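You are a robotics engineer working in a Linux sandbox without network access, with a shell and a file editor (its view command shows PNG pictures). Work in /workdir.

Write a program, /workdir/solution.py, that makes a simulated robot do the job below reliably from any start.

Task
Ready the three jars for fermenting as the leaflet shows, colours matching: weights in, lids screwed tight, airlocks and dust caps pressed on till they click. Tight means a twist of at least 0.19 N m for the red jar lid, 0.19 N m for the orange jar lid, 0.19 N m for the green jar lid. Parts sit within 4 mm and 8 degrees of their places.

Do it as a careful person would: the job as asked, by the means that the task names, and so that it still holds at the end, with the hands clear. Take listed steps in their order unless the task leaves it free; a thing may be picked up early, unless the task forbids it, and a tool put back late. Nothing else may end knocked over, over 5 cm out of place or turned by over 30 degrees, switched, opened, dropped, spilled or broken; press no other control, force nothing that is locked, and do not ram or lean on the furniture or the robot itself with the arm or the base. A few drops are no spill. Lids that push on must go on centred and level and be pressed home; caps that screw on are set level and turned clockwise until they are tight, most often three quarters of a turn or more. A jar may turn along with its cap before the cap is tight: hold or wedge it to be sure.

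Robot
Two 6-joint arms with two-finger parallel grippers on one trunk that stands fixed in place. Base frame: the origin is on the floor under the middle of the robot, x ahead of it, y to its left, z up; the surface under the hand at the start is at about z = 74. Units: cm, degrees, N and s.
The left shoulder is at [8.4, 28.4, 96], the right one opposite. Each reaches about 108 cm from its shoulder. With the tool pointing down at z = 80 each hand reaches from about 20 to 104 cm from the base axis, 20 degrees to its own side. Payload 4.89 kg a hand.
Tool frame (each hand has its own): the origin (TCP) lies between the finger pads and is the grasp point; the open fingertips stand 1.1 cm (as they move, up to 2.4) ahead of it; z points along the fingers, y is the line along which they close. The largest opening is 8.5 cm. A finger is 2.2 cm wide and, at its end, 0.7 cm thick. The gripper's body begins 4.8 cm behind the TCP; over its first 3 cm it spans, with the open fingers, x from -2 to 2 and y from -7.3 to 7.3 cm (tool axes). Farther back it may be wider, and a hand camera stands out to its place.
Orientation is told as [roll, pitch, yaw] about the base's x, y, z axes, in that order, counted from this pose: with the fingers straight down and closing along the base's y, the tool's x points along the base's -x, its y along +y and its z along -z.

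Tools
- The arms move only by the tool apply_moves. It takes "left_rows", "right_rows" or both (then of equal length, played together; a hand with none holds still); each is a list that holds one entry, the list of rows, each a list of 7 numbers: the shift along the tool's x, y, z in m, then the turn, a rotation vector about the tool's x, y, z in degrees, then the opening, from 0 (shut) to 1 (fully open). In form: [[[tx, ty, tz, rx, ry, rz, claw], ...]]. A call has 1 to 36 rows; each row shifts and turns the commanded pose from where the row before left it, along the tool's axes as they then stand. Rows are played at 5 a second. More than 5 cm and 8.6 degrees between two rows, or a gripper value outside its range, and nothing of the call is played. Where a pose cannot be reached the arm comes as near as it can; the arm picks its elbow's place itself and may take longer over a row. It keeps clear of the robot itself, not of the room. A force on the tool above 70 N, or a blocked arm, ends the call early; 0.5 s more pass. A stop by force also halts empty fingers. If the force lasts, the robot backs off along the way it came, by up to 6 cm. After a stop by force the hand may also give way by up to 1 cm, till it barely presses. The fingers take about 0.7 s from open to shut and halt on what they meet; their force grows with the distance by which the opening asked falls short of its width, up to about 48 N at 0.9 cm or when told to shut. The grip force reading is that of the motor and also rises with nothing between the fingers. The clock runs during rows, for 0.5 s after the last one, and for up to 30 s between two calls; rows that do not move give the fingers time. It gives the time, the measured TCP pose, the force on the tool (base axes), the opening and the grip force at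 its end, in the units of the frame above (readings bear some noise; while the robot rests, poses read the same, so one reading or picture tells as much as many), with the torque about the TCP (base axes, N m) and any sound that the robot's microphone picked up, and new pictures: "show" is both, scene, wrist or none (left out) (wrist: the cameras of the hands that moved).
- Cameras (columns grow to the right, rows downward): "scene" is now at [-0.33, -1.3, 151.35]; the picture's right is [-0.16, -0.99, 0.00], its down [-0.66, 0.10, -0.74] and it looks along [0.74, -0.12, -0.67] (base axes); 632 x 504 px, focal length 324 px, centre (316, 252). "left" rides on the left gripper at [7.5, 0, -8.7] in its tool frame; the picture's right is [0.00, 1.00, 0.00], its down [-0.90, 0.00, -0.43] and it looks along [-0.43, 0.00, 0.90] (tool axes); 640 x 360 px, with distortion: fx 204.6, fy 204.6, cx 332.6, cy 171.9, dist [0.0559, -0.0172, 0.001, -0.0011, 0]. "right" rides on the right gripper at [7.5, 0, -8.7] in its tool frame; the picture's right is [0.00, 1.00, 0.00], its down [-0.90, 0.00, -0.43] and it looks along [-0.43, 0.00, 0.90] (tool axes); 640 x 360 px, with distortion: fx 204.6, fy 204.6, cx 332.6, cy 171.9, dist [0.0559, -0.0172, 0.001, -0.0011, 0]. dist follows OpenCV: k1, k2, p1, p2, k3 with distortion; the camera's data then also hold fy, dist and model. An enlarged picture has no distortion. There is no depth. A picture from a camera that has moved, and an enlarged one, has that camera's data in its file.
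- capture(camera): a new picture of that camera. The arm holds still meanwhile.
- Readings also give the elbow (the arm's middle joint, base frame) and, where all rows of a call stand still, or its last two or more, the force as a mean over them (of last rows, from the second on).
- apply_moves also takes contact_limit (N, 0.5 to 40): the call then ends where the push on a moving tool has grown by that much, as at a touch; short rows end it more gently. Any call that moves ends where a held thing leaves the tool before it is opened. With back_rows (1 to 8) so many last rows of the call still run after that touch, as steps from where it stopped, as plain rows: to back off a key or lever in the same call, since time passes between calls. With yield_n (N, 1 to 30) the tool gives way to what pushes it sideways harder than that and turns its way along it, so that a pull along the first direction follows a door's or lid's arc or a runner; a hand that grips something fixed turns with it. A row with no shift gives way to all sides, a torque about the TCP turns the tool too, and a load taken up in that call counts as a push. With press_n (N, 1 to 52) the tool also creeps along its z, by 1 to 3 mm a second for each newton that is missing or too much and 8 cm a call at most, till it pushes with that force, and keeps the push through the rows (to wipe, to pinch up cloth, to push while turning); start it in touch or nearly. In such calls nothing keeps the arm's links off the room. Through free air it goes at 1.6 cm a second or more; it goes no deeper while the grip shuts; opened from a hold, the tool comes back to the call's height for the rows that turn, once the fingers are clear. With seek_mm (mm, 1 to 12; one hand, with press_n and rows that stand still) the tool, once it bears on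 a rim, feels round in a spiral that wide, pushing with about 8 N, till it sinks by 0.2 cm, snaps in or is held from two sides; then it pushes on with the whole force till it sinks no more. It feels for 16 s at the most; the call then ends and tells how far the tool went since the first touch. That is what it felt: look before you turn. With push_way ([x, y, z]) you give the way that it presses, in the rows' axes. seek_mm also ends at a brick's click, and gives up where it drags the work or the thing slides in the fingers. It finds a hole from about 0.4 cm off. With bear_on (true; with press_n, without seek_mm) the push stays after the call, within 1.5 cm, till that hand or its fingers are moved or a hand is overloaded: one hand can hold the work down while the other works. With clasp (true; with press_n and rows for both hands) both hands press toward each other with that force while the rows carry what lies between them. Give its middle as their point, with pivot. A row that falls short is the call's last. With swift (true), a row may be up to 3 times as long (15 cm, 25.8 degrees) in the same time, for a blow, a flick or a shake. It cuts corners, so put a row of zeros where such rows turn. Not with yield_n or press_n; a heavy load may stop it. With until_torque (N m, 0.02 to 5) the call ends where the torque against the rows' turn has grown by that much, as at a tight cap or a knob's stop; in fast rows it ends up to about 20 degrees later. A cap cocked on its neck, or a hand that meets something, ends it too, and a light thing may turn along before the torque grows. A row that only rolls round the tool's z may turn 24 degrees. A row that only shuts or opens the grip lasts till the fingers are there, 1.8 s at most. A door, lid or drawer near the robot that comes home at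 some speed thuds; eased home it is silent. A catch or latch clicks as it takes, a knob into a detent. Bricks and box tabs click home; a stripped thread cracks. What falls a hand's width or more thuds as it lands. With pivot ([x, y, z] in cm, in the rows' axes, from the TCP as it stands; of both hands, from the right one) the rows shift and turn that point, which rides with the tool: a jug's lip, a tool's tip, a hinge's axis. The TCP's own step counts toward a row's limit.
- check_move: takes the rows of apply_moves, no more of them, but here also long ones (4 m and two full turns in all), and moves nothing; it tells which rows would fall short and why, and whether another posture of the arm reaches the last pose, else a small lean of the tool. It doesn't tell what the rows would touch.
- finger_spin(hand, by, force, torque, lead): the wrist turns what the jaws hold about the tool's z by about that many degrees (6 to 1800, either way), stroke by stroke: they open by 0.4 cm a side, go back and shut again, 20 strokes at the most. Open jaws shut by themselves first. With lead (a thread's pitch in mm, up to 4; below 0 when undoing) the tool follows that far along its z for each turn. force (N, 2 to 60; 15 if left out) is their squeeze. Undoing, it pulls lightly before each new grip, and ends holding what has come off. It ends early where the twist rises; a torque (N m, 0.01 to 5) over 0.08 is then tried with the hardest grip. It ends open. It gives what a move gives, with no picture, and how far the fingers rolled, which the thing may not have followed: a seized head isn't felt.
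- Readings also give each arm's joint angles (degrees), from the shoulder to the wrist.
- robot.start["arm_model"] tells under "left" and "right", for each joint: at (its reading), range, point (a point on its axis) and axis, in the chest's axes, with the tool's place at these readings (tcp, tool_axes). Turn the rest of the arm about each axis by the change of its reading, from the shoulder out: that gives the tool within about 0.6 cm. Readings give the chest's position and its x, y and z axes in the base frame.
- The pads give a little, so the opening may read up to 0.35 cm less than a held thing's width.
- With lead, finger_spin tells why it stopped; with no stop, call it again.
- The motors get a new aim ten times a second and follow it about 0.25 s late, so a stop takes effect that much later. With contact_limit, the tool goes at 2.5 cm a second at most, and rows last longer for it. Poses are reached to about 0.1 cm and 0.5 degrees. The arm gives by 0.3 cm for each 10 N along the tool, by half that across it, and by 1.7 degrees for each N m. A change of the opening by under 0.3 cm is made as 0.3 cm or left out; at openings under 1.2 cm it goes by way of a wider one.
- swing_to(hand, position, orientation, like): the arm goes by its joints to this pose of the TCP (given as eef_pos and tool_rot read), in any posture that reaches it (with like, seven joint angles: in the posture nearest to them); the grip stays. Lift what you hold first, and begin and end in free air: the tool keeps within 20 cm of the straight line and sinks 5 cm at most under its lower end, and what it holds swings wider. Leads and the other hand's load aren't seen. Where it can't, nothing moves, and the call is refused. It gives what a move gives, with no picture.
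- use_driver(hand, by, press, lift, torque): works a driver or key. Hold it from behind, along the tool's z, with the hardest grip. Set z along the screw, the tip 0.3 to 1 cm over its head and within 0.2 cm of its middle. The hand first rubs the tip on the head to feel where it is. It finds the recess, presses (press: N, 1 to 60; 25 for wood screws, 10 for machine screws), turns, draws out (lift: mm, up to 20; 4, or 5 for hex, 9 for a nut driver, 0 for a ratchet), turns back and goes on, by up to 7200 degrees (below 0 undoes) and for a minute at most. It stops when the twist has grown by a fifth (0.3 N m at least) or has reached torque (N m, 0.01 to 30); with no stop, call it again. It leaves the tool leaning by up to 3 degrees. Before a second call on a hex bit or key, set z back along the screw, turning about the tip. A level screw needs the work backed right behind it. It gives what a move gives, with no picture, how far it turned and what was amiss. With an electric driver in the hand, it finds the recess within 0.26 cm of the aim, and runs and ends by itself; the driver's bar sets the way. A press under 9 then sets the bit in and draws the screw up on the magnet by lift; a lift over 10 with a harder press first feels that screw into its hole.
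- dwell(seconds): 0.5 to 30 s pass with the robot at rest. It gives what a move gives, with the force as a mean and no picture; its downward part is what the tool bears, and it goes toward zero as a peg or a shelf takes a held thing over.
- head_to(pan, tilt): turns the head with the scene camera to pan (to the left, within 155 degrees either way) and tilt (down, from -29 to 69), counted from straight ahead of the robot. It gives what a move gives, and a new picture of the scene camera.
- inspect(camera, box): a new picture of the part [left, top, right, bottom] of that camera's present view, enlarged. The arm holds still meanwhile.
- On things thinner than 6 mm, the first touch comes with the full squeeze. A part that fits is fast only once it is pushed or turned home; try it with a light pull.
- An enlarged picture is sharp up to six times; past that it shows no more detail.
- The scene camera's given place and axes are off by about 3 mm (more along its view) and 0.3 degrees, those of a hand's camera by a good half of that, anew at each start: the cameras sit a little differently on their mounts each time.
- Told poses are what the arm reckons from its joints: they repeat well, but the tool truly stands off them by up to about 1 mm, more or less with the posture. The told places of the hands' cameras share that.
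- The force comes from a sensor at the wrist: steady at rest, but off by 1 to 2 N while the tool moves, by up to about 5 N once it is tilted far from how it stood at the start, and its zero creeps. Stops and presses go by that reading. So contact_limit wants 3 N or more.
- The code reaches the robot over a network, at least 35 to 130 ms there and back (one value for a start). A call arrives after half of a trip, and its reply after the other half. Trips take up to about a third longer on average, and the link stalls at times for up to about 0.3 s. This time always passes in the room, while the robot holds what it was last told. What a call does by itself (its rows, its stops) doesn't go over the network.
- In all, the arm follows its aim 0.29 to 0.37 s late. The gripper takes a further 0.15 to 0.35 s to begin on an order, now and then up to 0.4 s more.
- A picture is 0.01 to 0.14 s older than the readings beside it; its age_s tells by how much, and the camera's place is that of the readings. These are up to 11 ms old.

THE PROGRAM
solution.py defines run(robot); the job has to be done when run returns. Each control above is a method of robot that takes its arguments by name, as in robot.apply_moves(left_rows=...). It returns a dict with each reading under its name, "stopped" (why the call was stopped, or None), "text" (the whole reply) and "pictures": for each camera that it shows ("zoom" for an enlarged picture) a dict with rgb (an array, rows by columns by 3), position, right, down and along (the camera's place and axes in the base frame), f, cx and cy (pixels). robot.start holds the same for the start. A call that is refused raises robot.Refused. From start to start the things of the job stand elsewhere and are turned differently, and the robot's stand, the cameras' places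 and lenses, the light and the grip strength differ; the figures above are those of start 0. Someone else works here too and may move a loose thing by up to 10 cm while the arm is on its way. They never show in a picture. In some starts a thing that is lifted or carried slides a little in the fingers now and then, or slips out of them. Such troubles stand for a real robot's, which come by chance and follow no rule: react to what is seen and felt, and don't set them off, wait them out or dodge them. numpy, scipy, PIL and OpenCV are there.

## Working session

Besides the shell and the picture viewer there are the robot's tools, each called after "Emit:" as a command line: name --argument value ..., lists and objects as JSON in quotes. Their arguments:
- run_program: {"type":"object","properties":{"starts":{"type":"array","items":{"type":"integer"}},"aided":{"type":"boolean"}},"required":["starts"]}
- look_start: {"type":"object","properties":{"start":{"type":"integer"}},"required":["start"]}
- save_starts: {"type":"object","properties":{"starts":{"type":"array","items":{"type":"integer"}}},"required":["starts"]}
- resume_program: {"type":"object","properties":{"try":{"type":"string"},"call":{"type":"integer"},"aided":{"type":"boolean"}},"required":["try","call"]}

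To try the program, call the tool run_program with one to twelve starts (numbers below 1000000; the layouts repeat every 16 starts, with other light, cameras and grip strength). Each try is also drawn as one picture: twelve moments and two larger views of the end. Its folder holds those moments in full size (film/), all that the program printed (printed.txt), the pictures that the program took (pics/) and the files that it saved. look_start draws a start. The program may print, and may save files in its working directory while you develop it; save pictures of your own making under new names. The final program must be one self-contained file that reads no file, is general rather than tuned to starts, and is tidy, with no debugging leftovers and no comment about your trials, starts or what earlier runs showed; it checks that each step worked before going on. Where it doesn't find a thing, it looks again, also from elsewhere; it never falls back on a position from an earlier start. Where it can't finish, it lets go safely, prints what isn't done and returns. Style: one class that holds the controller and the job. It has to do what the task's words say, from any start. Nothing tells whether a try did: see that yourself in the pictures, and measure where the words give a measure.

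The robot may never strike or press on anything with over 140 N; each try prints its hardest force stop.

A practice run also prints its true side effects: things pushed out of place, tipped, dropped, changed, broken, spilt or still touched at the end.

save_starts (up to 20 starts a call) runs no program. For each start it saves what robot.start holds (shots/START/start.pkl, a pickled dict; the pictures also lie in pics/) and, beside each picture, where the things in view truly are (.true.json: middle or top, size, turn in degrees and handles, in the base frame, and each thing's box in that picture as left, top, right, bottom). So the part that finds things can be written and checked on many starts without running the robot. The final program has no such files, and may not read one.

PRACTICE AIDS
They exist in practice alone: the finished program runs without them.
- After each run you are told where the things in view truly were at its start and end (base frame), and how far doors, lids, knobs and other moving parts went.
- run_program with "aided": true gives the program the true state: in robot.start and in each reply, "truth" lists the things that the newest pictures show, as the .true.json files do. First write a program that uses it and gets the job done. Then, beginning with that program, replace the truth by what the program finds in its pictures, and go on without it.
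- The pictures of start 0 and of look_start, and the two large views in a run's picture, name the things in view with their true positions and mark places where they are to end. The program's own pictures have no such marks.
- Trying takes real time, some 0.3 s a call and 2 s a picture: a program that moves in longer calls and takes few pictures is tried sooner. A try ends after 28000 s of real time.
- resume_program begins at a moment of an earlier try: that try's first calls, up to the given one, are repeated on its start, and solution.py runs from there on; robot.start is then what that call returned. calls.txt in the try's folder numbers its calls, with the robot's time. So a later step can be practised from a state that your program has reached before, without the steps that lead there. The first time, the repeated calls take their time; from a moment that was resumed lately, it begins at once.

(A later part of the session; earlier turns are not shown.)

Emit:
run_program --starts '[67,73,78,4,10]' --aided true

```text
start 67: the program ran to its end; ended at 489 s after 302 calls; force stops 0; side effects: none; picture: runs/025_start67/film.png
truly, at the start (base frame, cm): jar holder middle [86.7, -19.6, 75.4], turned -85.0 degrees; radish jar middle [105.6, 12.5, 79.2], turned 159.0 degrees; pickling weight middle [65.1, -23.8, 75.1], turned 93.0 degrees; carrot jar middle [89.8, 22.4, 79.2], turned -71.0 degrees; pickling weight middle [63.8, -10.2, 75.1], turned -179.0 degrees; bean jar middle [74.2, -20.7, 79.2], turned -44.0 degrees; pickling weight middle [82.5, 7.7, 75.1], turned -165.0 degrees; red jar lid middle [82.0, -55.8, 74.9], turned -15.0 degrees; red airlock middle [73.2, -64.8, 75.6], turned -25.0 degrees; red dust cap middle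 [75.5, 11.4, 74.7], turned -94.0 degrees; orange jar lid middle [95.6, -68.3, 74.9], turned -22.0 degrees; orange airlock middle [80.6, -30.6, 75.6], turned -121.0 degrees; orange dust cap middle [78.1, -36.7, 74.7], turned -1.0 degrees; green jar lid middle [98.1, -40.4, 74.9], turned -171.0 degrees; green airlock middle [97.5, -27.8, 75.6], turned -78.0 degrees; green dust cap middle [65.8, -36.7, 74.7], turned 157.0 degrees
truly, at the end (base frame, cm): jar holder middle [87.1, -19.6, 75.4], turned -86.0 degrees; radish jar middle [86.6, -10.9, 80.0], turned 79.0 degrees; pickling weight middle [87.9, -27.9, 83.5], turned 25.0 degrees; carrot jar middle [87.2, -19.4, 80.0], turned -160.0 degrees; pickling weight middle [87.2, -19.4, 83.5], turned 137.0 degrees; bean jar middle [87.8, -27.9, 80.0], turned -111.0 degrees; pickling weight middle [86.7, -10.9, 83.5], turned 161.0 degrees; red jar lid middle [86.6, -10.9, 85.0], turned -78.0 degrees; red airlock middle [73.2, -64.8, 75.6], turned -25.0 degrees; red dust cap middle [75.5, 11.4, 74.7], turned -94.0 degrees; orange jar lid middle [87.2, -19.4, 85.0], turned 173.0 degrees; orange airlock middle [80.6, -30.6, 75.6], turned -121.0 degrees; orange dust cap middle [78.1, -36.7, 74.7], turned -1.0 degrees; green jar lid middle [87.8, -27.9, 85.0], turned -14.0 degrees; green airlock middle [97.5, -27.8, 75.6], turned -78.0 degrees; green dust cap middle [65.8, -36.7, 74.7], turned 157.0 degrees
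red lid 0.19:3 0.16:4 0.15:4 0.18:5 0.15:7 0.17:7 0.16:7 0.13:7 0.15:7 0.15:7 0.19:6 0.18:7 0.15:6 0.13:7
green lid -0.08:-0 0.16:-0 0.15:1 0.15:2 0.12:2 0.16:3 0.15:3 0.11:4 0.16:5 0.15:5 0.20:6 0.17:6 0.15:6 0.18:6
orange lid 0.10:-0 0.19:1 0.15:1 0.18:3 0.16:3 0.19:5 0.19:5 0.18:6 0.22:7 0.23:7 0.23:7 0.23:7 0.18:7 0.16:7
real 734s cpu 11s mishaps 0 slips 0 {'red': 'jwl', 'orange': 'jwl', 'green': 'jwl'}

start 73: the program ran to its end; ended at 536 s after 310 calls; force stops 0; side effects: none; picture: runs/025_start73/film.png
truly, at the start (base frame, cm): jar holder middle [83.2, -23.9, 75.4], turned -86.0 degrees; radish jar middle [102.5, 5.3, 79.2], turned -95.0 degrees; pickling weight middle [70.2, -1.6, 75.1], turned 61.0 degrees; carrot jar middle [79.7, 9.2, 79.2], turned 86.0 degrees; pickling weight middle [70.0, -21.3, 75.1], turned -16.0 degrees; bean jar middle [92.3, -0.6, 79.2], turned -157.0 degrees; pickling weight middle [83.4, 18.0, 75.1], turned -20.0 degrees; red jar lid middle [82.6, -56.4, 74.9], turned -176.0 degrees; red airlock middle [104.5, -45.3, 75.6], turned -143.0 degrees; red dust cap middle [76.8, -5.5, 74.7], turned -176.0 degrees; orange jar lid middle [80.3, -69.3, 74.9], turned 137.0 degrees; orange airlock middle [72.6, -34.1, 75.6], turned 95.0 degrees; orange dust cap middle [97.6, -37.5, 74.7], turned 69.0 degrees; green jar lid middle [69.9, -43.9, 74.9], turned -28.0 degrees; green airlock middle [95.1, -23.7, 75.6], turned 83.0 degrees; green dust cap middle [65.9, -28.5, 74.7], turned -177.0 degrees
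truly, at the end (base frame, cm): jar holder middle [83.6, -23.9, 75.4], turned -86.0 degrees; radish jar middle [83.2, -15.3, 80.0], turned -163.0 degrees; pickling weight middle [83.7, -23.8, 83.5], turned 39.0 degrees; carrot jar middle [83.7, -23.8, 80.0], turned 64.0 degrees; pickling weight middle [84.2, -32.3, 83.5], turned -48.0 degrees; bean jar middle [84.2, -32.3, 80.0], turned 82.0 degrees; pickling weight middle [83.2, -15.2, 83.5], turned -39.0 degrees; red jar lid middle [83.2, -15.3, 85.0], turned 122.0 degrees; red airlock middle [104.5, -45.3, 75.6], turned -143.0 degrees; red dust cap middle [76.8, -5.5, 74.7], turned -176.0 degrees; orange jar lid middle [83.7, -23.8, 85.0], turned -1.0 degrees; orange airlock middle [72.6, -34.1, 75.6], turned 95.0 degrees; orange dust cap middle [97.6, -37.5, 74.7], turned 69.0 degrees; green jar lid middle [84.2, -32.3, 85.0], turned 138.0 degrees; green airlock middle [95.1, -23.7, 75.6], turned 83.0 degrees; green dust cap middle [65.9, -28.5, 74.7], turned -177.0 degrees
red lid -0.14:-0 -0.21:-0 -0.17:1 0.05:-0 0.16:-0 0.17:-0 0.19:1 0.21:-0 0.18:1 0.17:1 0.18:1 0.14:-0 0.15:-0 0.14:1
green lid 0.16:1 0.15:1 0.14:1 0.10:3 0.14:3 0.13:3 0.13:4 0.15:4 0.11:4 0.15:5 0.16:5 0.19:7 0.16:7 0.14:8
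orange lid 0.14:-1 0.15:1 0.16:1 0.11:1 0.12:1 0.18:2 0.11:3 0.17:2 0.21:3 0.19:2 0.15:3 0.23:3 0.48:3
real 776s cpu 12s mishaps 0 slips 0 {'red': 'jwl', 'orange': 'jwl', 'green': 'jwl'}

start 78: the program ran to its end; ended at 555 s after 334 calls; force stops 0; side effects: none; picture: runs/025_start78/film.png
truly, at the start (base frame, cm): jar holder middle [88.6, -24.0, 75.4], turned -89.0 degrees; radish jar middle [73.6, 10.5, 79.2], turned 37.0 degrees; pickling weight middle [97.8, -35.4, 75.1], turned -64.0 degrees; carrot jar middle [84.3, 2.6, 79.2], turned -136.0 degrees; pickling weight middle [66.9, -9.6, 75.1], turned -75.0 degrees; bean jar middle [76.7, -14.9, 79.2], turned -19.0 degrees; pickling weight middle [93.5, -2.2, 75.1], turned -93.0 degrees; red jar lid middle [67.1, -73.7, 74.9], turned 93.0 degrees; red airlock middle [82.1, -61.3, 75.6], turned -175.0 degrees; red dust cap middle [98.9, -12.0, 74.7], turned 82.0 degrees; orange jar lid middle [82.0, -52.4, 74.9], turned 109.0 degrees; orange airlock middle [67.7, -50.9, 75.6], turned 134.0 degrees; orange dust cap middle [69.4, -38.0, 74.7], turned 127.0 degrees; green jar lid middle [72.1, -63.6, 74.9], turned 1.0 degrees; green airlock middle [68.2, -23.7, 75.6], turned 170.0 degrees; green dust cap middle [68.1, -30.2, 74.7], turned 60.0 degrees
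truly, at the end (base frame, cm): jar holder middle [89.0, -24.1, 75.4], turned -90.0 degrees; radish jar middle [89.1, -15.6, 80.0], turned -53.0 degrees; pickling weight middle [89.1, -15.7, 83.5], turned 117.0 degrees; carrot jar middle [89.2, -24.0, 80.0], turned 170.0 degrees; pickling weight middle [89.1, -32.3, 83.5], turned -100.0 degrees; bean jar middle [89.1, -32.5, 80.0], turned -43.0 degrees; pickling weight middle [89.3, -24.1, 83.5], turned -131.0 degrees; red jar lid middle [89.1, -15.6, 85.0], turned 20.0 degrees; red dust cap middle [77.6, -5.1, 74.7], turned 37.0 degrees; orange jar lid middle [89.2, -24.0, 85.0], turned 2.0 degrees; orange dust cap middle [69.4, -38.0, 74.7], turned 127.0 degrees; green jar lid middle [89.1, -32.5, 85.0], turned -156.0 degrees; green airlock middle [68.2, -23.7, 75.6], turned 170.0 degrees; green dust cap middle [68.1, -30.2, 74.7], turned 60.0 degrees; fermenting set leaflet middle [115.5, -30.3, 87.3], turned -88.0 degrees; airlock block middle [90.0, -54.0, 74.8], turned -90.0 degrees
green lid 0.03:1 -0.01:1 -0.02:1 0.13:1 0.08:1 0.19:1 0.16:1 0.17:1 0.17:1 0.20:1 0.15:1 0.16:1 0.14:1 0.17:1
red lid 0.03:-0 -0.01:-0 0.12:1 0.14:1 0.13:1 0.11:2 0.11:2 0.14:3 0.13:4 0.13:4 0.22:3 0.15:4 0.15:3 0.14:4
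orange lid 0.15:1 0.16:1 0.12:2 0.13:2 0.08:3 0.10:3 0.17:3 0.22:3 0.26:3 0.27:2 0.38:3
real 792s cpu 13s mishaps 0 slips 0 {'red': 'jwl', 'orange': 'jwl', 'green': 'jwl'}

start 4: the program ran to its end; ended at 98 s after 53 calls; force stops 0; side effects: none; picture: runs/025_start4/film.png
truly, at the start (base frame, cm): jar holder middle [87.8, -12.9, 75.4], turned 102.0 degrees; radish jar middle [87.0, 10.5, 79.2], turned 140.0 degrees; pickling weight middle [70.2, -11.0, 75.1], turned -144.0 degrees; carrot jar middle [93.6, 33.5, 79.2], turned 8.0 degrees; pickling weight middle [68.1, 2.1, 75.1], turned 22.0 degrees; bean jar middle [77.8, 30.1, 79.2], turned 74.0 degrees; pickling weight middle [69.1, 20.9, 75.1], turned -96.0 degrees; red jar lid middle [71.4, -48.3, 74.9], turned 122.0 degrees; red airlock middle [99.3, -41.7, 75.6], turned -133.0 degrees; red dust cap middle [70.4, -17.9, 74.7], turned 167.0 degrees; orange jar lid middle [70.2, -35.2, 74.9], turned -35.0 degrees; orange airlock middle [91.9, -58.2, 75.6], turned 145.0 degrees; orange dust cap middle [66.9, -27.1, 74.7], turned -88.0 degrees; green jar lid middle [82.5, -54.1, 74.9], turned 102.0 degrees; green airlock middle [96.6, -49.6, 75.6], turned -14.0 degrees; green dust cap middle [81.3, -35.0, 74.7], turned 2.0 degrees
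truly, at the end (base frame, cm): jar holder middle [87.8, -12.9, 75.4], turned 102.0 degrees; radish jar middle [87.0, 10.5, 79.2], turned 140.0 degrees; pickling weight middle [70.2, -11.0, 75.1], turned -144.0 degrees; carrot jar middle [93.6, 33.5, 79.2], turned 9.0 degrees; pickling weight middle [68.1, 2.1, 75.1], turned 22.0 degrees; bean jar middle [77.8, 30.1, 79.2], turned 74.0 degrees; pickling weight middle [69.1, 20.9, 75.1], turned -96.0 degrees; red jar lid middle [71.4, -48.3, 74.9], turned 122.0 degrees; red airlock middle [76.6, -25.0, 75.6], turned 180.0 degrees; red dust cap middle [70.4, -17.9, 74.7], turned 167.0 degrees; orange jar lid middle [70.2, -35.2, 74.9], turned -35.0 degrees; orange airlock middle [84.7, -65.0, 75.6], turned -179.0 degrees; orange dust cap middle [66.9, -27.1, 74.7], turned -88.0 degrees; green jar lid middle [82.5, -54.1, 74.9], turned 102.0 degrees; green airlock middle [96.6, -49.6, 75.6], turned -14.0 degrees; green dust cap middle [81.3, -35.0, 74.7], turned 2.0 degrees
endwise red airlock [ 77.43 -24.97  75.6 ] [ 76.67 -24.97  75.6 ]
endwise orange airlock [ 84.99 -65.05  75.6 ] [ 84.67 -65.    75.6 ]
real 98s cpu 5s mishaps 0 slips 0 {'red': '', 'orange': '', 'green': ''}

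start 10: the program ran to its end; ended at 130 s after 68 calls; force stops 0; side effects: none; picture: runs/025_start10/film.png
truly, at the start (base frame, cm): jar holder middle [85.6, -4.4, 75.4], turned -89.0 degrees; radish jar middle [81.5, 31.9, 79.2], turned 137.0 degrees; pickling weight middle [66.7, -1.7, 75.1], turned 55.0 degrees; carrot jar middle [70.6, 19.7, 79.2], turned 125.0 degrees; pickling weight middle [100.0, 25.3, 75.1], turned -119.0 degrees; bean jar middle [86.3, 19.6, 79.2], turned -73.0 degrees; pickling weight middle [66.4, 8.5, 75.1], turned -94.0 degrees; red jar lid middle [70.8, -48.8, 74.9], turned -91.0 degrees; red airlock middle [81.4, -26.3, 75.6], turned 110.0 degrees; red dust cap middle [66.5, -12.4, 74.7], turned -152.0 degrees; orange jar lid middle [97.6, 2.6, 74.9], turned 111.0 degrees; orange airlock middle [68.0, -31.6, 75.6], turned 170.0 degrees; orange dust cap middle [69.3, -22.7, 74.7], turned -103.0 degrees; green jar lid middle [79.1, -41.4, 74.9], turned 176.0 degrees; green airlock middle [75.8, -6.1, 75.6], turned -9.0 degrees; green dust cap middle [94.7, -17.5, 74.7], turned -133.0 degrees
truly, at the end (base frame, cm): jar holder middle [85.6, -4.4, 75.4], turned -89.0 degrees; radish jar middle [81.5, 31.9, 79.2], turned 137.0 degrees; pickling weight middle [66.7, -1.7, 75.1], turned 55.0 degrees; carrot jar middle [70.6, 19.7, 79.2], turned 125.0 degrees; pickling weight middle [100.0, 25.3, 75.1], turned -119.0 degrees; bean jar middle [86.3, 19.6, 79.2], turned -73.0 degrees; pickling weight middle [66.4, 8.5, 75.1], turned -94.0 degrees; red jar lid middle [70.8, -48.8, 74.9], turned -91.0 degrees; red airlock middle [79.8, -25.0, 75.6], turned -165.0 degrees; red dust cap middle [66.5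, -12.4, 74.7], turned -152.0 degrees; orange jar lid middle [97.6, 2.6, 74.9], turned 111.0 degrees; orange airlock middle [75.2, -15.0, 75.6], turned 0.0 degrees; orange dust cap middle [69.3, -22.7, 74.7], turned -103.0 degrees; green jar lid middle [79.1, -41.4, 74.9], turned 176.0 degrees; green airlock middle [74.7, -2.5, 75.6], turned 180.0 degrees; green dust cap middle [94.7, -17.5, 74.7], turned -133.0 degrees
endwise red airlock [ 80.08 -24.99  75.6 ] [ 79.86 -25.01  75.6 ]
endwise orange airlock [ 74.97 -15.    75.6 ] [ 75.16 -14.95  75.6 ]
endwise green airlock [74.98 -2.49 75.6 ] [74.62 -2.44 75.6 ]
real 129s cpu 6s mishaps 0 slips 0 {'red': '', 'orange': '', 'green': ''}
```

```bash
cd /workdir && ls && cat build.sh && cat e14.py && cat dev.py
```

```text
bench.py
build.sh
dev.py
e1.py
e10.py
e11.py
e12.py
e13.py
e14.py
e2.py
e3.py
e4.py
e5.py
e6.py
e7.py
e8.py
e9.py
ed.py
elib.py
fl.py
lay.py
lg.sh
main.py
mc.py
mont.py
o1.txt
o2.txt
pics
pr.sh
runs
shots
sim.py
solution.py
src
start0
t1.py
t10.py
t11.py
t12.py
t13.py
t14.py
t15.py
t16.py
t17.py
t18.py
t19.py
t2.py
t20.py
t21.py
t3.py
t4.py
t5.py
t6.py
t7.py
t8.py
t9.py
u.py
v
vf.py
cat src/a_base.py src/b_see.py src/c_plan.py src/d_move.py src/e_job.py > main.py
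if [ "$1" = final ]; then cp main.py solution.py; else cat main.py dev.py $@ > solution.py; fi
python -c "import solution"

class Exp(Dev):
    def rel(s, hand, lid):
        s.robot.capture(camera=hand); T = {t['name']: t['yaw'] for t in s.robot.truth}
        return wrap(T.get(tname(lid), np.nan) - T.get(tname(s.stacks[lid.stack][0]), np.nan))
    def fasten(s, lid):
        super().fasten(lid)
        way = s.fastening(lid); h = way.hand; s.travel(h, way.look, 7.2); s.roll(h, s.roll_room(h) - 200, 23)
        s.glide(h, s.grasp_poses(lid, [s.pose(h)[3]], [0])[0], 0.45, contact_limit=5)
        idle = s.robot.dwell(seconds=1)[h + '_moment'][2]; r0 = s.rel(h, lid); s.grip(h, 0); s.press(h, 34, 5); out = []
        for k in range(14):
            s.play(h, [[0, 0, 0, 0, 0, 1.5]] + [[0] * 6] * 4, press_n=34); m = s.state[h + '_moment'][2] - idle
            out.append(f"{m:.2f}:{-wrap(s.rel(h, lid) - r0):.0f}")
            if m > 0.37: break
        s.grip(h, 7.2); s.rise(h, 3.5); builtins.print(lid.name, ' '.join(out))
    def run(s):
        s.get_bearings()
        if s.holder.pos[1] < -18:
            for kind in STAGES[:3]: s.persist(lambda: s.advance(kind), lambda: not s.undone(kind))
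            return
        for p in [p for p in s.loose() if p.kind == 'airlock']:
            G = [g for g in s.grasps(p, s.things(p)) if g.endwise]
            if G:
                try:
                    s.take(p, copy_of(G[0], direct=False)); s.put_aside(p.colour); b = middle(p); s.look_over(p); builtins.print('endwise', p.name, b, middle(p))
                except RuntimeError as e: builtins.print('endwise FAIL', e)
        p = [p for p in s.loose() if p.kind == 'jar'][1]; s.take(p, copy_of(s.grasps(p, s.things(p))[0], direct=False))
        s.stopover = lambda *a: (None, None); s.withdraw()
Dev = Exp


# ======================= development only =======================
import pickle, time, traceback, copy, builtins
np.set_printoptions(precision=2, suppress=True, linewidth=200)
_log = []
def log(*a): _log.append(' '.join(map(str, a)))
def print(*a):
    log('PRINT', *a)
    if not a[0].startswith('Trying'): builtins.print(a[0][:700] if 'File' in a[0] else a[0][:100])
def tname(t):
    if t.kind == 'weight': return 'pickling weight'
    if t.kind == 'holder': return 'jar holder'
    if t.kind == 'jar': return {'red': 'radish', 'orange': 'carrot', 'green': 'bean'}[t.colour] + ' jar'
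    return t.colour + {'lid': ' jar lid', 'cap': ' dust cap', 'airlock': ' airlock'}.get(t.kind, '?')
class Proxy:
    def __init__(s, r): s.r = r; s.start = r.start; s.Refused = r.Refused; s.n = 0; s.truth = []; s.zooms = 0; s.last = None
    def __getattr__(s, k):
        def f(**kw):
            s.n += 1; r = getattr(s.r, k)(**kw); s.last = r
            if k == 'inspect': s.zooms += 1
            t = r.get('truth')
            if t and r.get('pictures'): s.truth = t['things'] if isinstance(t, dict) else t
            return r
        return f
class Dev(JarSetter):
    fits = []; marks = {}
    def err(s, t):
        c = [x for x in s.robot.truth if x['name'] == tname(t)]
        if not c: return ''
        x = min(c, key=lambda x: length(x['centre'] - middle(t)))
        return f"err {middle(t) - x['centre']} tilt {np.degrees(np.arccos(np.clip(t.rot[2,2],-1,1))):.1f}/{x['tilt']}"
    def snapshot(s): return pickle.dumps({k: v for k, v in vars(s).items() if k not in ('robot', 'scene', 'state')} | dict(state={k: v for k, v in s.state.items() if k.startswith(('left', 'right'))}))
    def play(s, hand, rows, **o):
        r = super().play(hand, rows, **o); d = s.state
        extra = [l[:200] for l in d['text'].split('\n') if not l.startswith(('left_', 'right_', 'chest', 'head pan', 'time_s')) and 'joints allow' not in l and 'stops so far' not in l]
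        import sys
        f = sys._getframe(1)
        while f.f_code.co_name in ('follow',): f = f.f_back
        log(f"  #{s.robot.n} t{d['time_s']} {f.f_code.co_name} {hand[0]} n{len(rows)}", s.pose(hand), 'F', d[hand + '_ft_force'], 'M', d[hand + '_moment'], 'w', d[hand + '_width'], d[hand + '_grip_force'], {k: v for k, v in o.items() if k != 'push_way'} or '', ' / '.join(extra).replace('the force on the tool changed by as much as was asked','TOUCH'))
        return r
    def fit(s, view, thing, shifts, turns=(), pivot=None):
        f, q = super().fit(view, thing, shifts, turns, pivot)
        import sys
        fr = sys._getframe(1)
        while fr.f_code.co_name in ('fit_resting', '<genexpr>'): fr = fr.f_back
        if view.camera != 'scene':
            s.fits.append(dict(by=fr.f_code.co_name, zoom=s.robot.zooms - 1, view={k: v for k, v in vars(view).items() if k not in ('rgb', 'tints', 'shades')}, args=pickle.dumps((thing, shifts, turns, pivot)), out=pickle.dumps(f), q=q, me=s.snapshot(), truth=s.robot.truth, n=s.robot.n))
            log(f"  fit{len(s.fits)-1} z{s.robot.zooms-1} {fr.f_code.co_name} {thing.name} q{q:.2f} d{middle(f) - middle(thing)}", s.err(f), ('prior ' + s.err(thing)) if pivot is not None else '')
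        return f, q
    def take(s, p, g):
        log(f"TAKE {p.name} {middle(p)} {g.hand} {g.pose} open {g.opening:.1f} cost {g.cost:.1f} direct {g.direct}"); return super().take(p, g)
    def advance(s, kind):
        s.marks[s.robot.n] = s.snapshot(), pickle.dumps({k: v for k, v in vars(s.scene).items() if k not in ('rgb', 'tints', 'shades')}); log('ADVANCE', kind, 'call', s.robot.n); return super().advance(kind)
    def mount(s, c):
        log('MOUNT', s.load.name, c); return super().mount(c)
    def put_aside(s, *a):
        log('ASIDE', s.load.name); return super().put_aside(*a)
    def label_votes(s, v):
        r = super().label_votes(v); log('votes', r); return r
    def get_bearings(s):
        super().get_bearings(); log('cam', s.camera_error, 'missing', [p.name for p in s.missing()])
RESUME = None
def run(robot):
    J = Dev(Proxy(robot)); t = time.time()
    try:
        if RESUME:
            me, scene, start = pickle.loads(RESUME); me = pickle.loads(me); me['state'].update({k: v for k, v in robot.start.items()})
            vars(J).update(me); J.scene = Record(**pickle.loads(scene)); J.get_bearings = lambda: None
            J.robot.start = dict(pictures={c: dict(f=204.6, cx=332.6, cy=171.9, rgb=np.zeros((504, 632, 3) if c == 'scene' else (360, 640, 3), np.uint8)) for c in ('scene', 'left', 'right')})
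            J.snapshot = lambda: b''
        J.run()
    except Exception: print(traceback.format_exc()[-900:])
    finally:
        builtins.print(f"real {time.time() - t:.0f}s cpu {time.process_time():.0f}s mishaps {sum(l.startswith('PRINT') for l in _log)} slips {sum('slipped' in l for l in _log)}", {c: ''.join(p.kind[0] + ('' if p.fast else '!') for p in st) for c, st in J.stacks.items()})
        open('log.txt', 'w').write('\n'.join(_log) + '\n'); pickle.dump((J.fits, J.marks), open('fits.pkl', 'wb'))
```

```bash
cd /workdir && cat src/e_job.py
```

```text
    # ---------------------------------------------------------------- keeping track of the table

    def missing(self):
        return [part for part in self.parts
                if part.pos is None and not (self.load and self.load.part is part)]

    def scan(self, view):
        """Looks in a picture for every part whose place isn't known."""
        for part in self.missing():
            if not self.search(view, part) and view.camera in SIDES:
                any(self.find_seated(view, part, colour) for colour in self.open_seats(part))

    def look_down(self, target, facing=None):
        """Brings a hand's camera over a point and takes a wide picture round it."""
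        hand, pose = self.viewpoint(target, facing)
        self.travel(hand, pose, 8.5)
        return self.look(hand, target[None], 15)

    def survey(self):
        """Checks with the scene camera where the loose things are."""
        for hand in SIDES:
            self.park(hand)
        view = self.panorama()
        for thing in (self.holder, self.rack):
            if thing.pos is None or self.share_of(view, thing, "table") > 0.15:
                self.search(view, thing)
        for part in self.loose():
            if self.share_of(view, part, "table") > 0.3 and not self.refind(view, part):
                part.last_seen, part.pos = part.pos, None
        self.scan(view)
        return view

    def hunt(self, everywhere):
        """Looks with the hand cameras for the missing parts: where they were last, behind the tall
        things, and if need be all over the table."""
        places = [part.last_seen for part in self.missing() if part.last_seen is not None]
        places += [lift(self.scene, project(self.scene, middle(thing)), TABLE)
                   for thing in self.things() if thing.kind in ("jar", "holder", "rack")]
        if everywhere:
            places += list(self.chance.permutation(self.table_spots(7)))
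        visited = []
        for place in places:
            place = np.append(place[:2], TABLE)
            if self.missing() and all(length(place - other) > 11 for other in visited):
                visited.append(place)
                with suppress(RuntimeError):
                    self.scan(self.look_down(place))

    def look_over(self, part):
        """Sees from close by how a part has come to rest; one on its edge, from the side."""
        on_edge = part.kind in ("lid", "cap") and lean_of(part) == 90
        view = self.look_down(middle(part), part.rot[:, 2] * -np.sign(part.rot[0, 2]) if on_edge else None)
        part.last_seen, part.pos = part.pos, None
        self.scan(view)

    def recover(self):
        """Finds the parts again that have gone missing."""
        tumbled = [part for part in self.missing() if part.tumbled]
        self.survey()
        for part in tumbled:
            if part.pos is not None:
                self.look_over(part)
        self.hunt(everywhere=False)

    def seek(self, kind):
        """Looks all over the table, and in every posture, for the missing parts of a kind."""
        for part in self.missing():
            part.tumbled = True
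        for _ in range(3):
            self.recover()
            self.hunt(everywhere=True)
            if all(part.kind != kind for part in self.missing()):
                return
        raise LookupError(f"one {kind} is nowhere to be seen")

    def get_bearings(self):
        """Finds the table, the holder with its labels, and the parts."""
        for hand in SIDES:
            if self.width(hand) < 8.4:
                self.grip(hand, 8.5)
            self.calibrate(hand)
            self.glide(hand, PARKED[hand], 4)
        for pan, tilt in ((-5, 40), (20, 45), (-30, 45)):
            picture = self.robot.head_to(pan=pan, tilt=tilt)["pictures"]["scene"]
            self.scene = self.develop(self.view_of(picture, "scene"))
            self.find_table(self.scene)
            view = self.survey()
            if self.holder.pos is not None:
                break
        else:
            raise RuntimeError("the jar holder isn't to be seen")
        votes, coarse = self.label_votes(view), self.holder.pos
        across = self.holder.rot[:, 1] * -np.sign(self.holder.rot[0, 1])
        for facing in (None, across, -across):
            view = self.look_down(self.holder.pos, facing)
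            if self.refind(view, self.holder) or self.search(view, self.holder):
                votes += self.label_votes(view)
                if abs(votes) > 0.25:
                    break
        if votes < 0:
            self.holder.rot = turn(UP, 180) @ self.holder.rot
        if length(self.holder.pos - coarse) < 2.5:
            self.camera_error["scene"] = self.holder.pos - coarse
            for thing in self.things(self.holder) + [self.table]:
                thing.pos = thing.pos + self.camera_error["scene"]
        self.scan(view)
        self.hunt(everywhere=False)

    def watch(self, hand, part, margin):
        """Finds a loose part with a hand's camera, again and again till it lies still."""
        for _ in range(12):
            before = middle(part)
            view = self.look(hand, surface(part), margin)
            if not self.refind(view, part):
                view = self.look(hand, surface(part), 16)
                if not self.search(view, part):
                    part.last_seen, part.pos = part.pos, None
                    raise RuntimeError(f"the {part.name} is no longer where it was")
            if length(middle(part) - before) < (0.5 if lean_of(part) % 180 else 1.5):
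                break
            self.robot.dwell(seconds=1.5)
        return view

    # ---------------------------------------------------------------- taking up and putting down

    def take(self, part, grasp):
        """Takes a part up, looking at it from above and again between the open fingers."""
        hand, rise, lean = grasp.hand, self.hover_rise(part), lean_of(part)
        planned, axis = grasp.pose, heading(part.rot[:, 2])

        def aim():
            swing = wrap(heading(part.rot[:, 2]) - axis) if lean % 180 else 0
            pose = self.grasp_poses(part, [planned[3] + swing], [planned[4]], grasp.endwise)[0]
            column = np.array([moved(pose, height * UP) for height in (0, rise / 2, rise - 1)])
            if (lean_of(part) != lean or abs(swing) > 15 or length(pose[:2] - self.frame(hand)[0][:2]) > 1.8
                    or clearance(hand, column, grasp.opening, None, self.things(part)).min() < 0.1):
                raise RuntimeError(f"the {part.name} doesn't lie as the grasp was planned")
            return pose

        self.travel(hand, moved(planned, rise * UP), grasp.opening)
        view = self.watch(hand, part, 4)
        for other in self.things(part, self.leaflet):
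            if getattr(other, "stack", None) is None and distance(other, middle(part)) < 6:
                if self.showing(view, other).mean() > 0.4:
                    self.refind(view, other)
        self.glide(hand, moved(aim(), (rise - 1) * UP))
        try:
            if self.glide(hand, aim(), 0.45, contact_limit=5) and length((aim() - self.pose(hand))[:3]) > 0.3:
                raise RuntimeError(f"the fingers met something beside the {part.name}")
            self.watch(hand, part, 1.5)
            pose, (pos, rot) = aim(), self.frame(hand)
            if length(pose[:2] - pos[:2]) > 0.08:
                self.glide(hand, pose, 0.45, contact_limit=5)
            self.grip(hand, 0)
            if abs(self.width(hand) - grasp.width) > 0.45:
                self.grip(hand, grasp.opening)
                raise RuntimeError(f"the fingers didn't shut on the {part.name} as they should")
            self.load = copy_of(self.gripped(part, *self.frame(hand)), hand=hand, part=part,
                                width=self.width(hand), pinch=grip_on(part)[0])
            part.pos, part.tumbled = None, False
        except RuntimeError:
            self.failed_grasps.append(planned)
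            raise
        finally:
            self.rise(hand, rise)

    def check_load(self, view):
        """Sees how the held part sits in the fingers; tells whether it has slid."""
        held, (pos, rot) = self.held(), self.frame(self.load.hand)
        pinch = held.pos + held.pinch * held.rot[:, 2]
        fitted, support = self.fit(view, held, rot.T * [[0.07], [0.04], [0.07]], pivot=pinch)
        for spread, swing in ((0.3, 4), (0.6, 12)):
            other, merit = self.fit(view, held, rot.T * [[spread], [0.04], [spread]], [swing * rot[:, 1]], pinch)
            if merit > support + 0.1:
                fitted, support = other, merit
        if support > 0.5:
            self.load = in_tool(fitted, pos, rot)
        return length(surface(self.held()) - surface(held)).max() > 0.4

    def let_go(self, slack, rise):
        """Opens the fingers, by more if they haven't come off the part, and lifts the hand."""
        hand, width, self.load = self.load.hand, self.load.width, None
        for more in (0, 0.1, 0.13, 0.16, 0.5):
            self.grip(hand, width + slack + more)
            if self.width(hand) > width + slack / 2:
                break
        self.rise(hand, rise)

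    def put_aside(self, colour):
        """Puts the held part down at a free place, from where it can go on to its jar."""
        hand, part = self.load.hand, self.load.part
        for _ in range(4):
            _, way = self.stopover(part, colour, [(hand, self.load)], self.held().pos)
            if not way:
                raise RuntimeError(f"there is no room to put the {part.name} down")
            _, lean = setting_down(self.load)
            put = in_base(self.load, way.pose[:3], frames(way.pose))
            self.travel(hand, way.look)
            if not self.check_load(self.look(hand, surface(self.held()))):
                break
        self.glide(hand, moved(way.pose, 0.8 * UP), 0.5, contact_limit=4)
        landed = self.glide(hand, moved(way.pose, -UP), 0.12, contact_limit=3)
        if not landed or self.frame(hand)[0][2] > way.pose[2] + 0.7 + 0.2 * part.mishaps:
            part.mishaps += 1
            self.kept_clear.append(put)
            self.rise(hand, 3)
            raise RuntimeError(f"the {part.name} didn't land on the bare table")
        self.place(part, resting(part, middle(self.held()), heading(put.rot[:, 2]), lean))
        part.tumbled = part.kind != "airlock" and (lean > 0 or self.load.tumbled)
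        self.let_go(1.2, self.hover_rise(part))
        if part.tumbled:
            self.look_over(part)

    # ---------------------------------------------------------------- mounting

    def find_seat(self, view, colour):
        """Refines the place of what the next part goes into or onto."""
        below = [self.holder] + [part for part in self.stacks[colour] if part.kind != "weight"]
        fitted, support = self.fit_resting(view, below[-1], 0.25)
        if support > 0.55:
            self.place(below[-1], fitted)
        return support > 0.55

    def line_up(self, colour):
        """Brings the held part over its seat and sees both; gives the tool's yaw there, or None if
        the part can't be mounted as it is held."""
        hand, kind = self.load.hand, self.load.kind
        for attempt in range(4):
            ways = self.mountings(hand, self.load, colour)
            if not ways:
                return None
            seat = self.seated(kind, colour)
            self.travel(hand, ways[0].look)
            view = self.look(hand, surface(self.held(), seat), 3 if kind == "jar" else 1.8)
            slid = self.check_load(view)
            if not self.find_seat(view, colour):
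                view = self.look(hand, surface(self.holder), 8)
                if not self.refind(view, self.holder):
                    self.search(view, self.holder)
            elif not slid:
                return ways[0].pose[3]
        raise RuntimeError(f"the seat of the {self.load.name} isn't to be seen clearly")

    def insert(self, colour, yaw, asides):
        """Lowers the held part into its seat, trying a little aside if it lands on the rim."""
        hand, shape = self.load.hand, SHAPES[self.load.kind]
        seat = self.seated(self.load.kind, colour).pos
        pose = np.array([0, 0, 0, yaw, attitude(self.load)])
        pose = moved(pose, seat - frames(pose) @ self.load.pos)
        for aside in asides:
            self.glide(hand, moved(pose, aside + (shape.entry + 0.7) * UP), 1)
            error = (seat + aside - self.held().pos) * (1, 1, 0)
            down = np.arange(0, shape.entry + 1.3, 0.2)[:, None] * UP
            self.follow(hand, moved(self.pose(hand), error - down), contact_limit=3.5)
            if self.load.kind == "airlock":
                self.press(hand, 12, 4)
            if self.held().pos[2] < seat[2] + min(shape.entry - 0.42, 0.8):
                return True
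            self.rise(hand, 1.2)
        self.rise(hand, 1.5)
        return False

    def press_home(self, hand, forces):
        """Presses down ever harder till it clicks, unless the fingers slide."""
        start = self.frame(hand)[0][2]
        for force in forces:
            if not self.clicked and self.frame(hand)[0][2] > start - 0.5:
                self.press(hand, force, 4)
        self.press(hand, 3, 3)

    def mount(self, colour):
        """Mounts the held part on the jar of a colour; tells whether it can be, as it is held."""
        hand, part, seat = self.load.hand, self.load.part, self.seated(self.load.kind, colour)
        self.clicked = False
        for asides in ([0 * X], [0 * X, *circle(0, 0.17, 4)[0]], circle(0, 0.3, 6)[0]):
            yaw = self.line_up(colour)
            if yaw is None:
                return False
            if self.insert(colour, yaw, asides):
                break
        else:
            raise RuntimeError(f"the {part.name} doesn't go into its seat")
        if part.kind in ("airlock", "cap"):
            self.press_home(hand, (17, 22, 27))
            part.fast = self.clicked
        slack = 0.24 if part.kind == "weight" else 1.4  # wider fingers would jam in the jar's mouth
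        self.let_go(slack, self.hover_rise(seat))
        self.confirm(hand, part, colour)
        return True

    def confirm(self, hand, part, colour):
        """Makes sure by a look that a part sits on its jar."""
        if part.stack:
            self.stacks[colour].pop()
        seat = self.seated(part.kind, colour)
        part.pos, part.stack, part.last_seen = None, None, seat.pos
        if not self.find_seated(self.look(hand, surface(seat)), part, colour):
            part.tumbled = True
            raise RuntimeError(f"the {part.name} doesn't sit in its place")

    def screw_down(self, hand, lid):
        """Screws a lid tight, wedging its jar in the pocket by pressing on it."""
        wide = self.opening[hand]
        for stroke in range(5):
            self.roll(hand, self.roll_room(hand) - 334, 23)
            self.glide(hand, self.grasp_poses(lid, [self.pose(hand)[3]], [0])[0], 0.45, contact_limit=5)
            idle = self.state[hand + "_moment"][2]
            self.grip(hand, 0)
            holds = abs(self.width(hand) - grip_on(lid)[1]) < 0.25
            if holds and (self.roll(hand, 295, 16, press_n=12, until_torque=0.12) or stroke > 1):
                lid.fast = all(self.roll(hand, min(self.roll_room(hand), angle), 2, press_n=21 + 2 * stroke,
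                                         until_torque=TIGHT + max(idle - self.state[hand + "_moment"][2], 0))
                               for angle in (36, 16))
            self.grip(hand, wide)
            if lid.fast or not holds:
                break

    def fasten(self, part):
        """Screws a mounted lid tight, or presses on an airlock's or cap's top till it clicks."""
        way, shape = self.fastening(part), SHAPES[part.kind]
        if part.kind == "lid":
            self.travel(way.hand, way.look, grip_on(part)[1] + 1.4)
            self.screw_down(way.hand, part)
        else:
            self.travel(way.hand, way.look, 1.4 * shape.radius)
            self.clicked = False
            if self.glide(way.hand, moved(way.pose, -0.6 * UP), 0.25, contact_limit=4):
                self.press_home(way.hand, (30, 40, 52, 52))
            part.fast = self.clicked
        self.rise(way.hand, 3.5)
        self.confirm(way.hand, part, part.stack)
        if not part.fast:
            raise RuntimeError(f"the {part.name} isn't fast yet")

    # ---------------------------------------------------------------- the job

    def shift(self, part):
        """Moves a loose part to a free place, or else a neighbour that keeps the hands from it."""
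        queue = [part]
        for thing in queue:
            grasp = self.choose_grasp(thing, self.jar_for(thing), aside=True)
            if grasp:
                thing.mishaps += 1
                self.take(thing, grasp)
                return self.put_aside(self.jar_for(thing))
            queue += [other for other in self.blockers(thing) if all(other is not q for q in queue)]
        raise RuntimeError(f"no hand can get at the {part.name}")

    def fetch_holder(self):
        """One step toward having the holder where an upright hand reaches all its pockets."""
        goal, blockers = self.holder_goal()
        self.kept_clear = [goal]
        if blockers:
            return self.shift(blockers[0])
        hand, poses = self.holder_carry(goal)
        if hand is None:
            return self.shift(min(self.loose(), key=lambda part: part.mishaps + distance(self.holder, part.pos)))
        self.travel(hand, moved(poses[0], 4.5 * UP), WEB + 2)
        before = self.holder.pos
        view = self.look(hand, surface(self.holder))
        if not self.refind(view, self.holder) or length(self.holder.pos - before) > 0.6:
            self.search(view, self.holder)
            raise RuntimeError("the holder has moved")
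        poses = moved(poses, self.holder.pos - before)
        if not self.glide(hand, poses[0], 0.45, contact_limit=5):
            self.grip(hand, 0)
            if abs(self.width(hand) - WEB) < 0.6:
                self.rise(hand, 0.6)
                self.glide(hand, moved(poses[1], 0.6 * UP), 0.5, contact_limit=8)
                self.glide(hand, moved(self.pose(hand), -UP), 0.12, contact_limit=4)
                self.place(self.holder, goal)
            self.grip(hand, WEB + 1.2)
        self.rise(hand, 4.5)
        view = self.look(hand, surface(self.holder))
        return self.refind(view, self.holder) or self.search(view, self.holder)

    def holder_in_reach(self):
        return all(self.stretch(self.seated("jar", colour).pos) < 89.4 for colour in COLOURS)

    def advance(self, kind):
        """One step toward having a part of this kind on every jar."""
        for part in self.parts:
            if part.stack and not part.fast:
                return self.fasten(part)
        options = [(grasp.cost + 3 * part.mishaps, part, colour, grasp)
                   for part in self.loose() if part.kind == kind for colour in self.open_seats(part)
                   for grasp in [self.choose_grasp(part, colour, aside=False) or Record(cost=np.inf)]]
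        if not options:
            return self.seek(kind)
        cost, part, colour, grasp = min(options, key=lambda option: option[0])
        if np.isinf(cost):
            self.look_over(part)
            return part.pos is not None and self.shift(part)
        for other in self.loose() if grasp.direct and kind != "weight" else []:
            if other is not part and distance(self.holder, other.pos) < 25 and self.gets_walled_in(other):
                return self.shift(other)
        part.mishaps += 1
        self.take(part, grasp)
        part.mishaps -= 1
        if not (grasp.direct and self.mount(colour)):
            self.put_aside(colour)

    def persist(self, step, finished):
        """Repeats a step till its aim is reached, looking round afresh after each mishap."""
        mishaps, unsure = 0, False
        for _ in range(40):
            if finished():
                return
            try:
                if self.load:
                    self.put_aside(self.jar_for(self.load))
                if unsure:
                    self.recover()
                missing = len(self.missing())
                if not finished():
                    step()
                unsure = len(self.missing()) > missing
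            except (RuntimeError, self.robot.Refused) as mishap:
                mishaps, unsure = mishaps + 1, True
                if mishaps > 12:
                    raise
                print(f"Trying again: {mishap}.")
        raise RuntimeError("the work makes no headway")

    def undone(self, *kinds):
        return [part.name for part in self.parts if part.kind in kinds and not (part.stack and part.fast)]

    def withdraw(self):
        """Sets down what is still held and takes both hands away."""
        if self.load:
            with suppress(RuntimeError, self.robot.Refused):
                self.put_aside(self.jar_for(self.load))
        if self.load:
            with suppress(RuntimeError, self.robot.Refused):
                hand, drop = self.load.hand, self.held().pos[2] - TABLE + 1
                self.glide(hand, moved(self.pose(hand), -drop * UP), 0.4, contact_limit=4)
                self.let_go(1.2, 6)
        for hand in SIDES:
            with suppress(RuntimeError, self.robot.Refused):
                self.park(hand)

    def run(self):
        try:
            self.get_bearings()
            self.persist(self.fetch_holder, self.holder_in_reach)
            for kind in STAGES:
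                self.kept_clear = []
                self.persist(lambda: self.advance(kind), lambda: not self.undone(kind))
        except (RuntimeError, LookupError, self.robot.Refused) as trouble:
            print(f"Giving up: {trouble}. Not done: {', '.join(self.undone(*STAGES))}.")
        self.withdraw()


def run(robot):
    JarSetter(robot).run()
```

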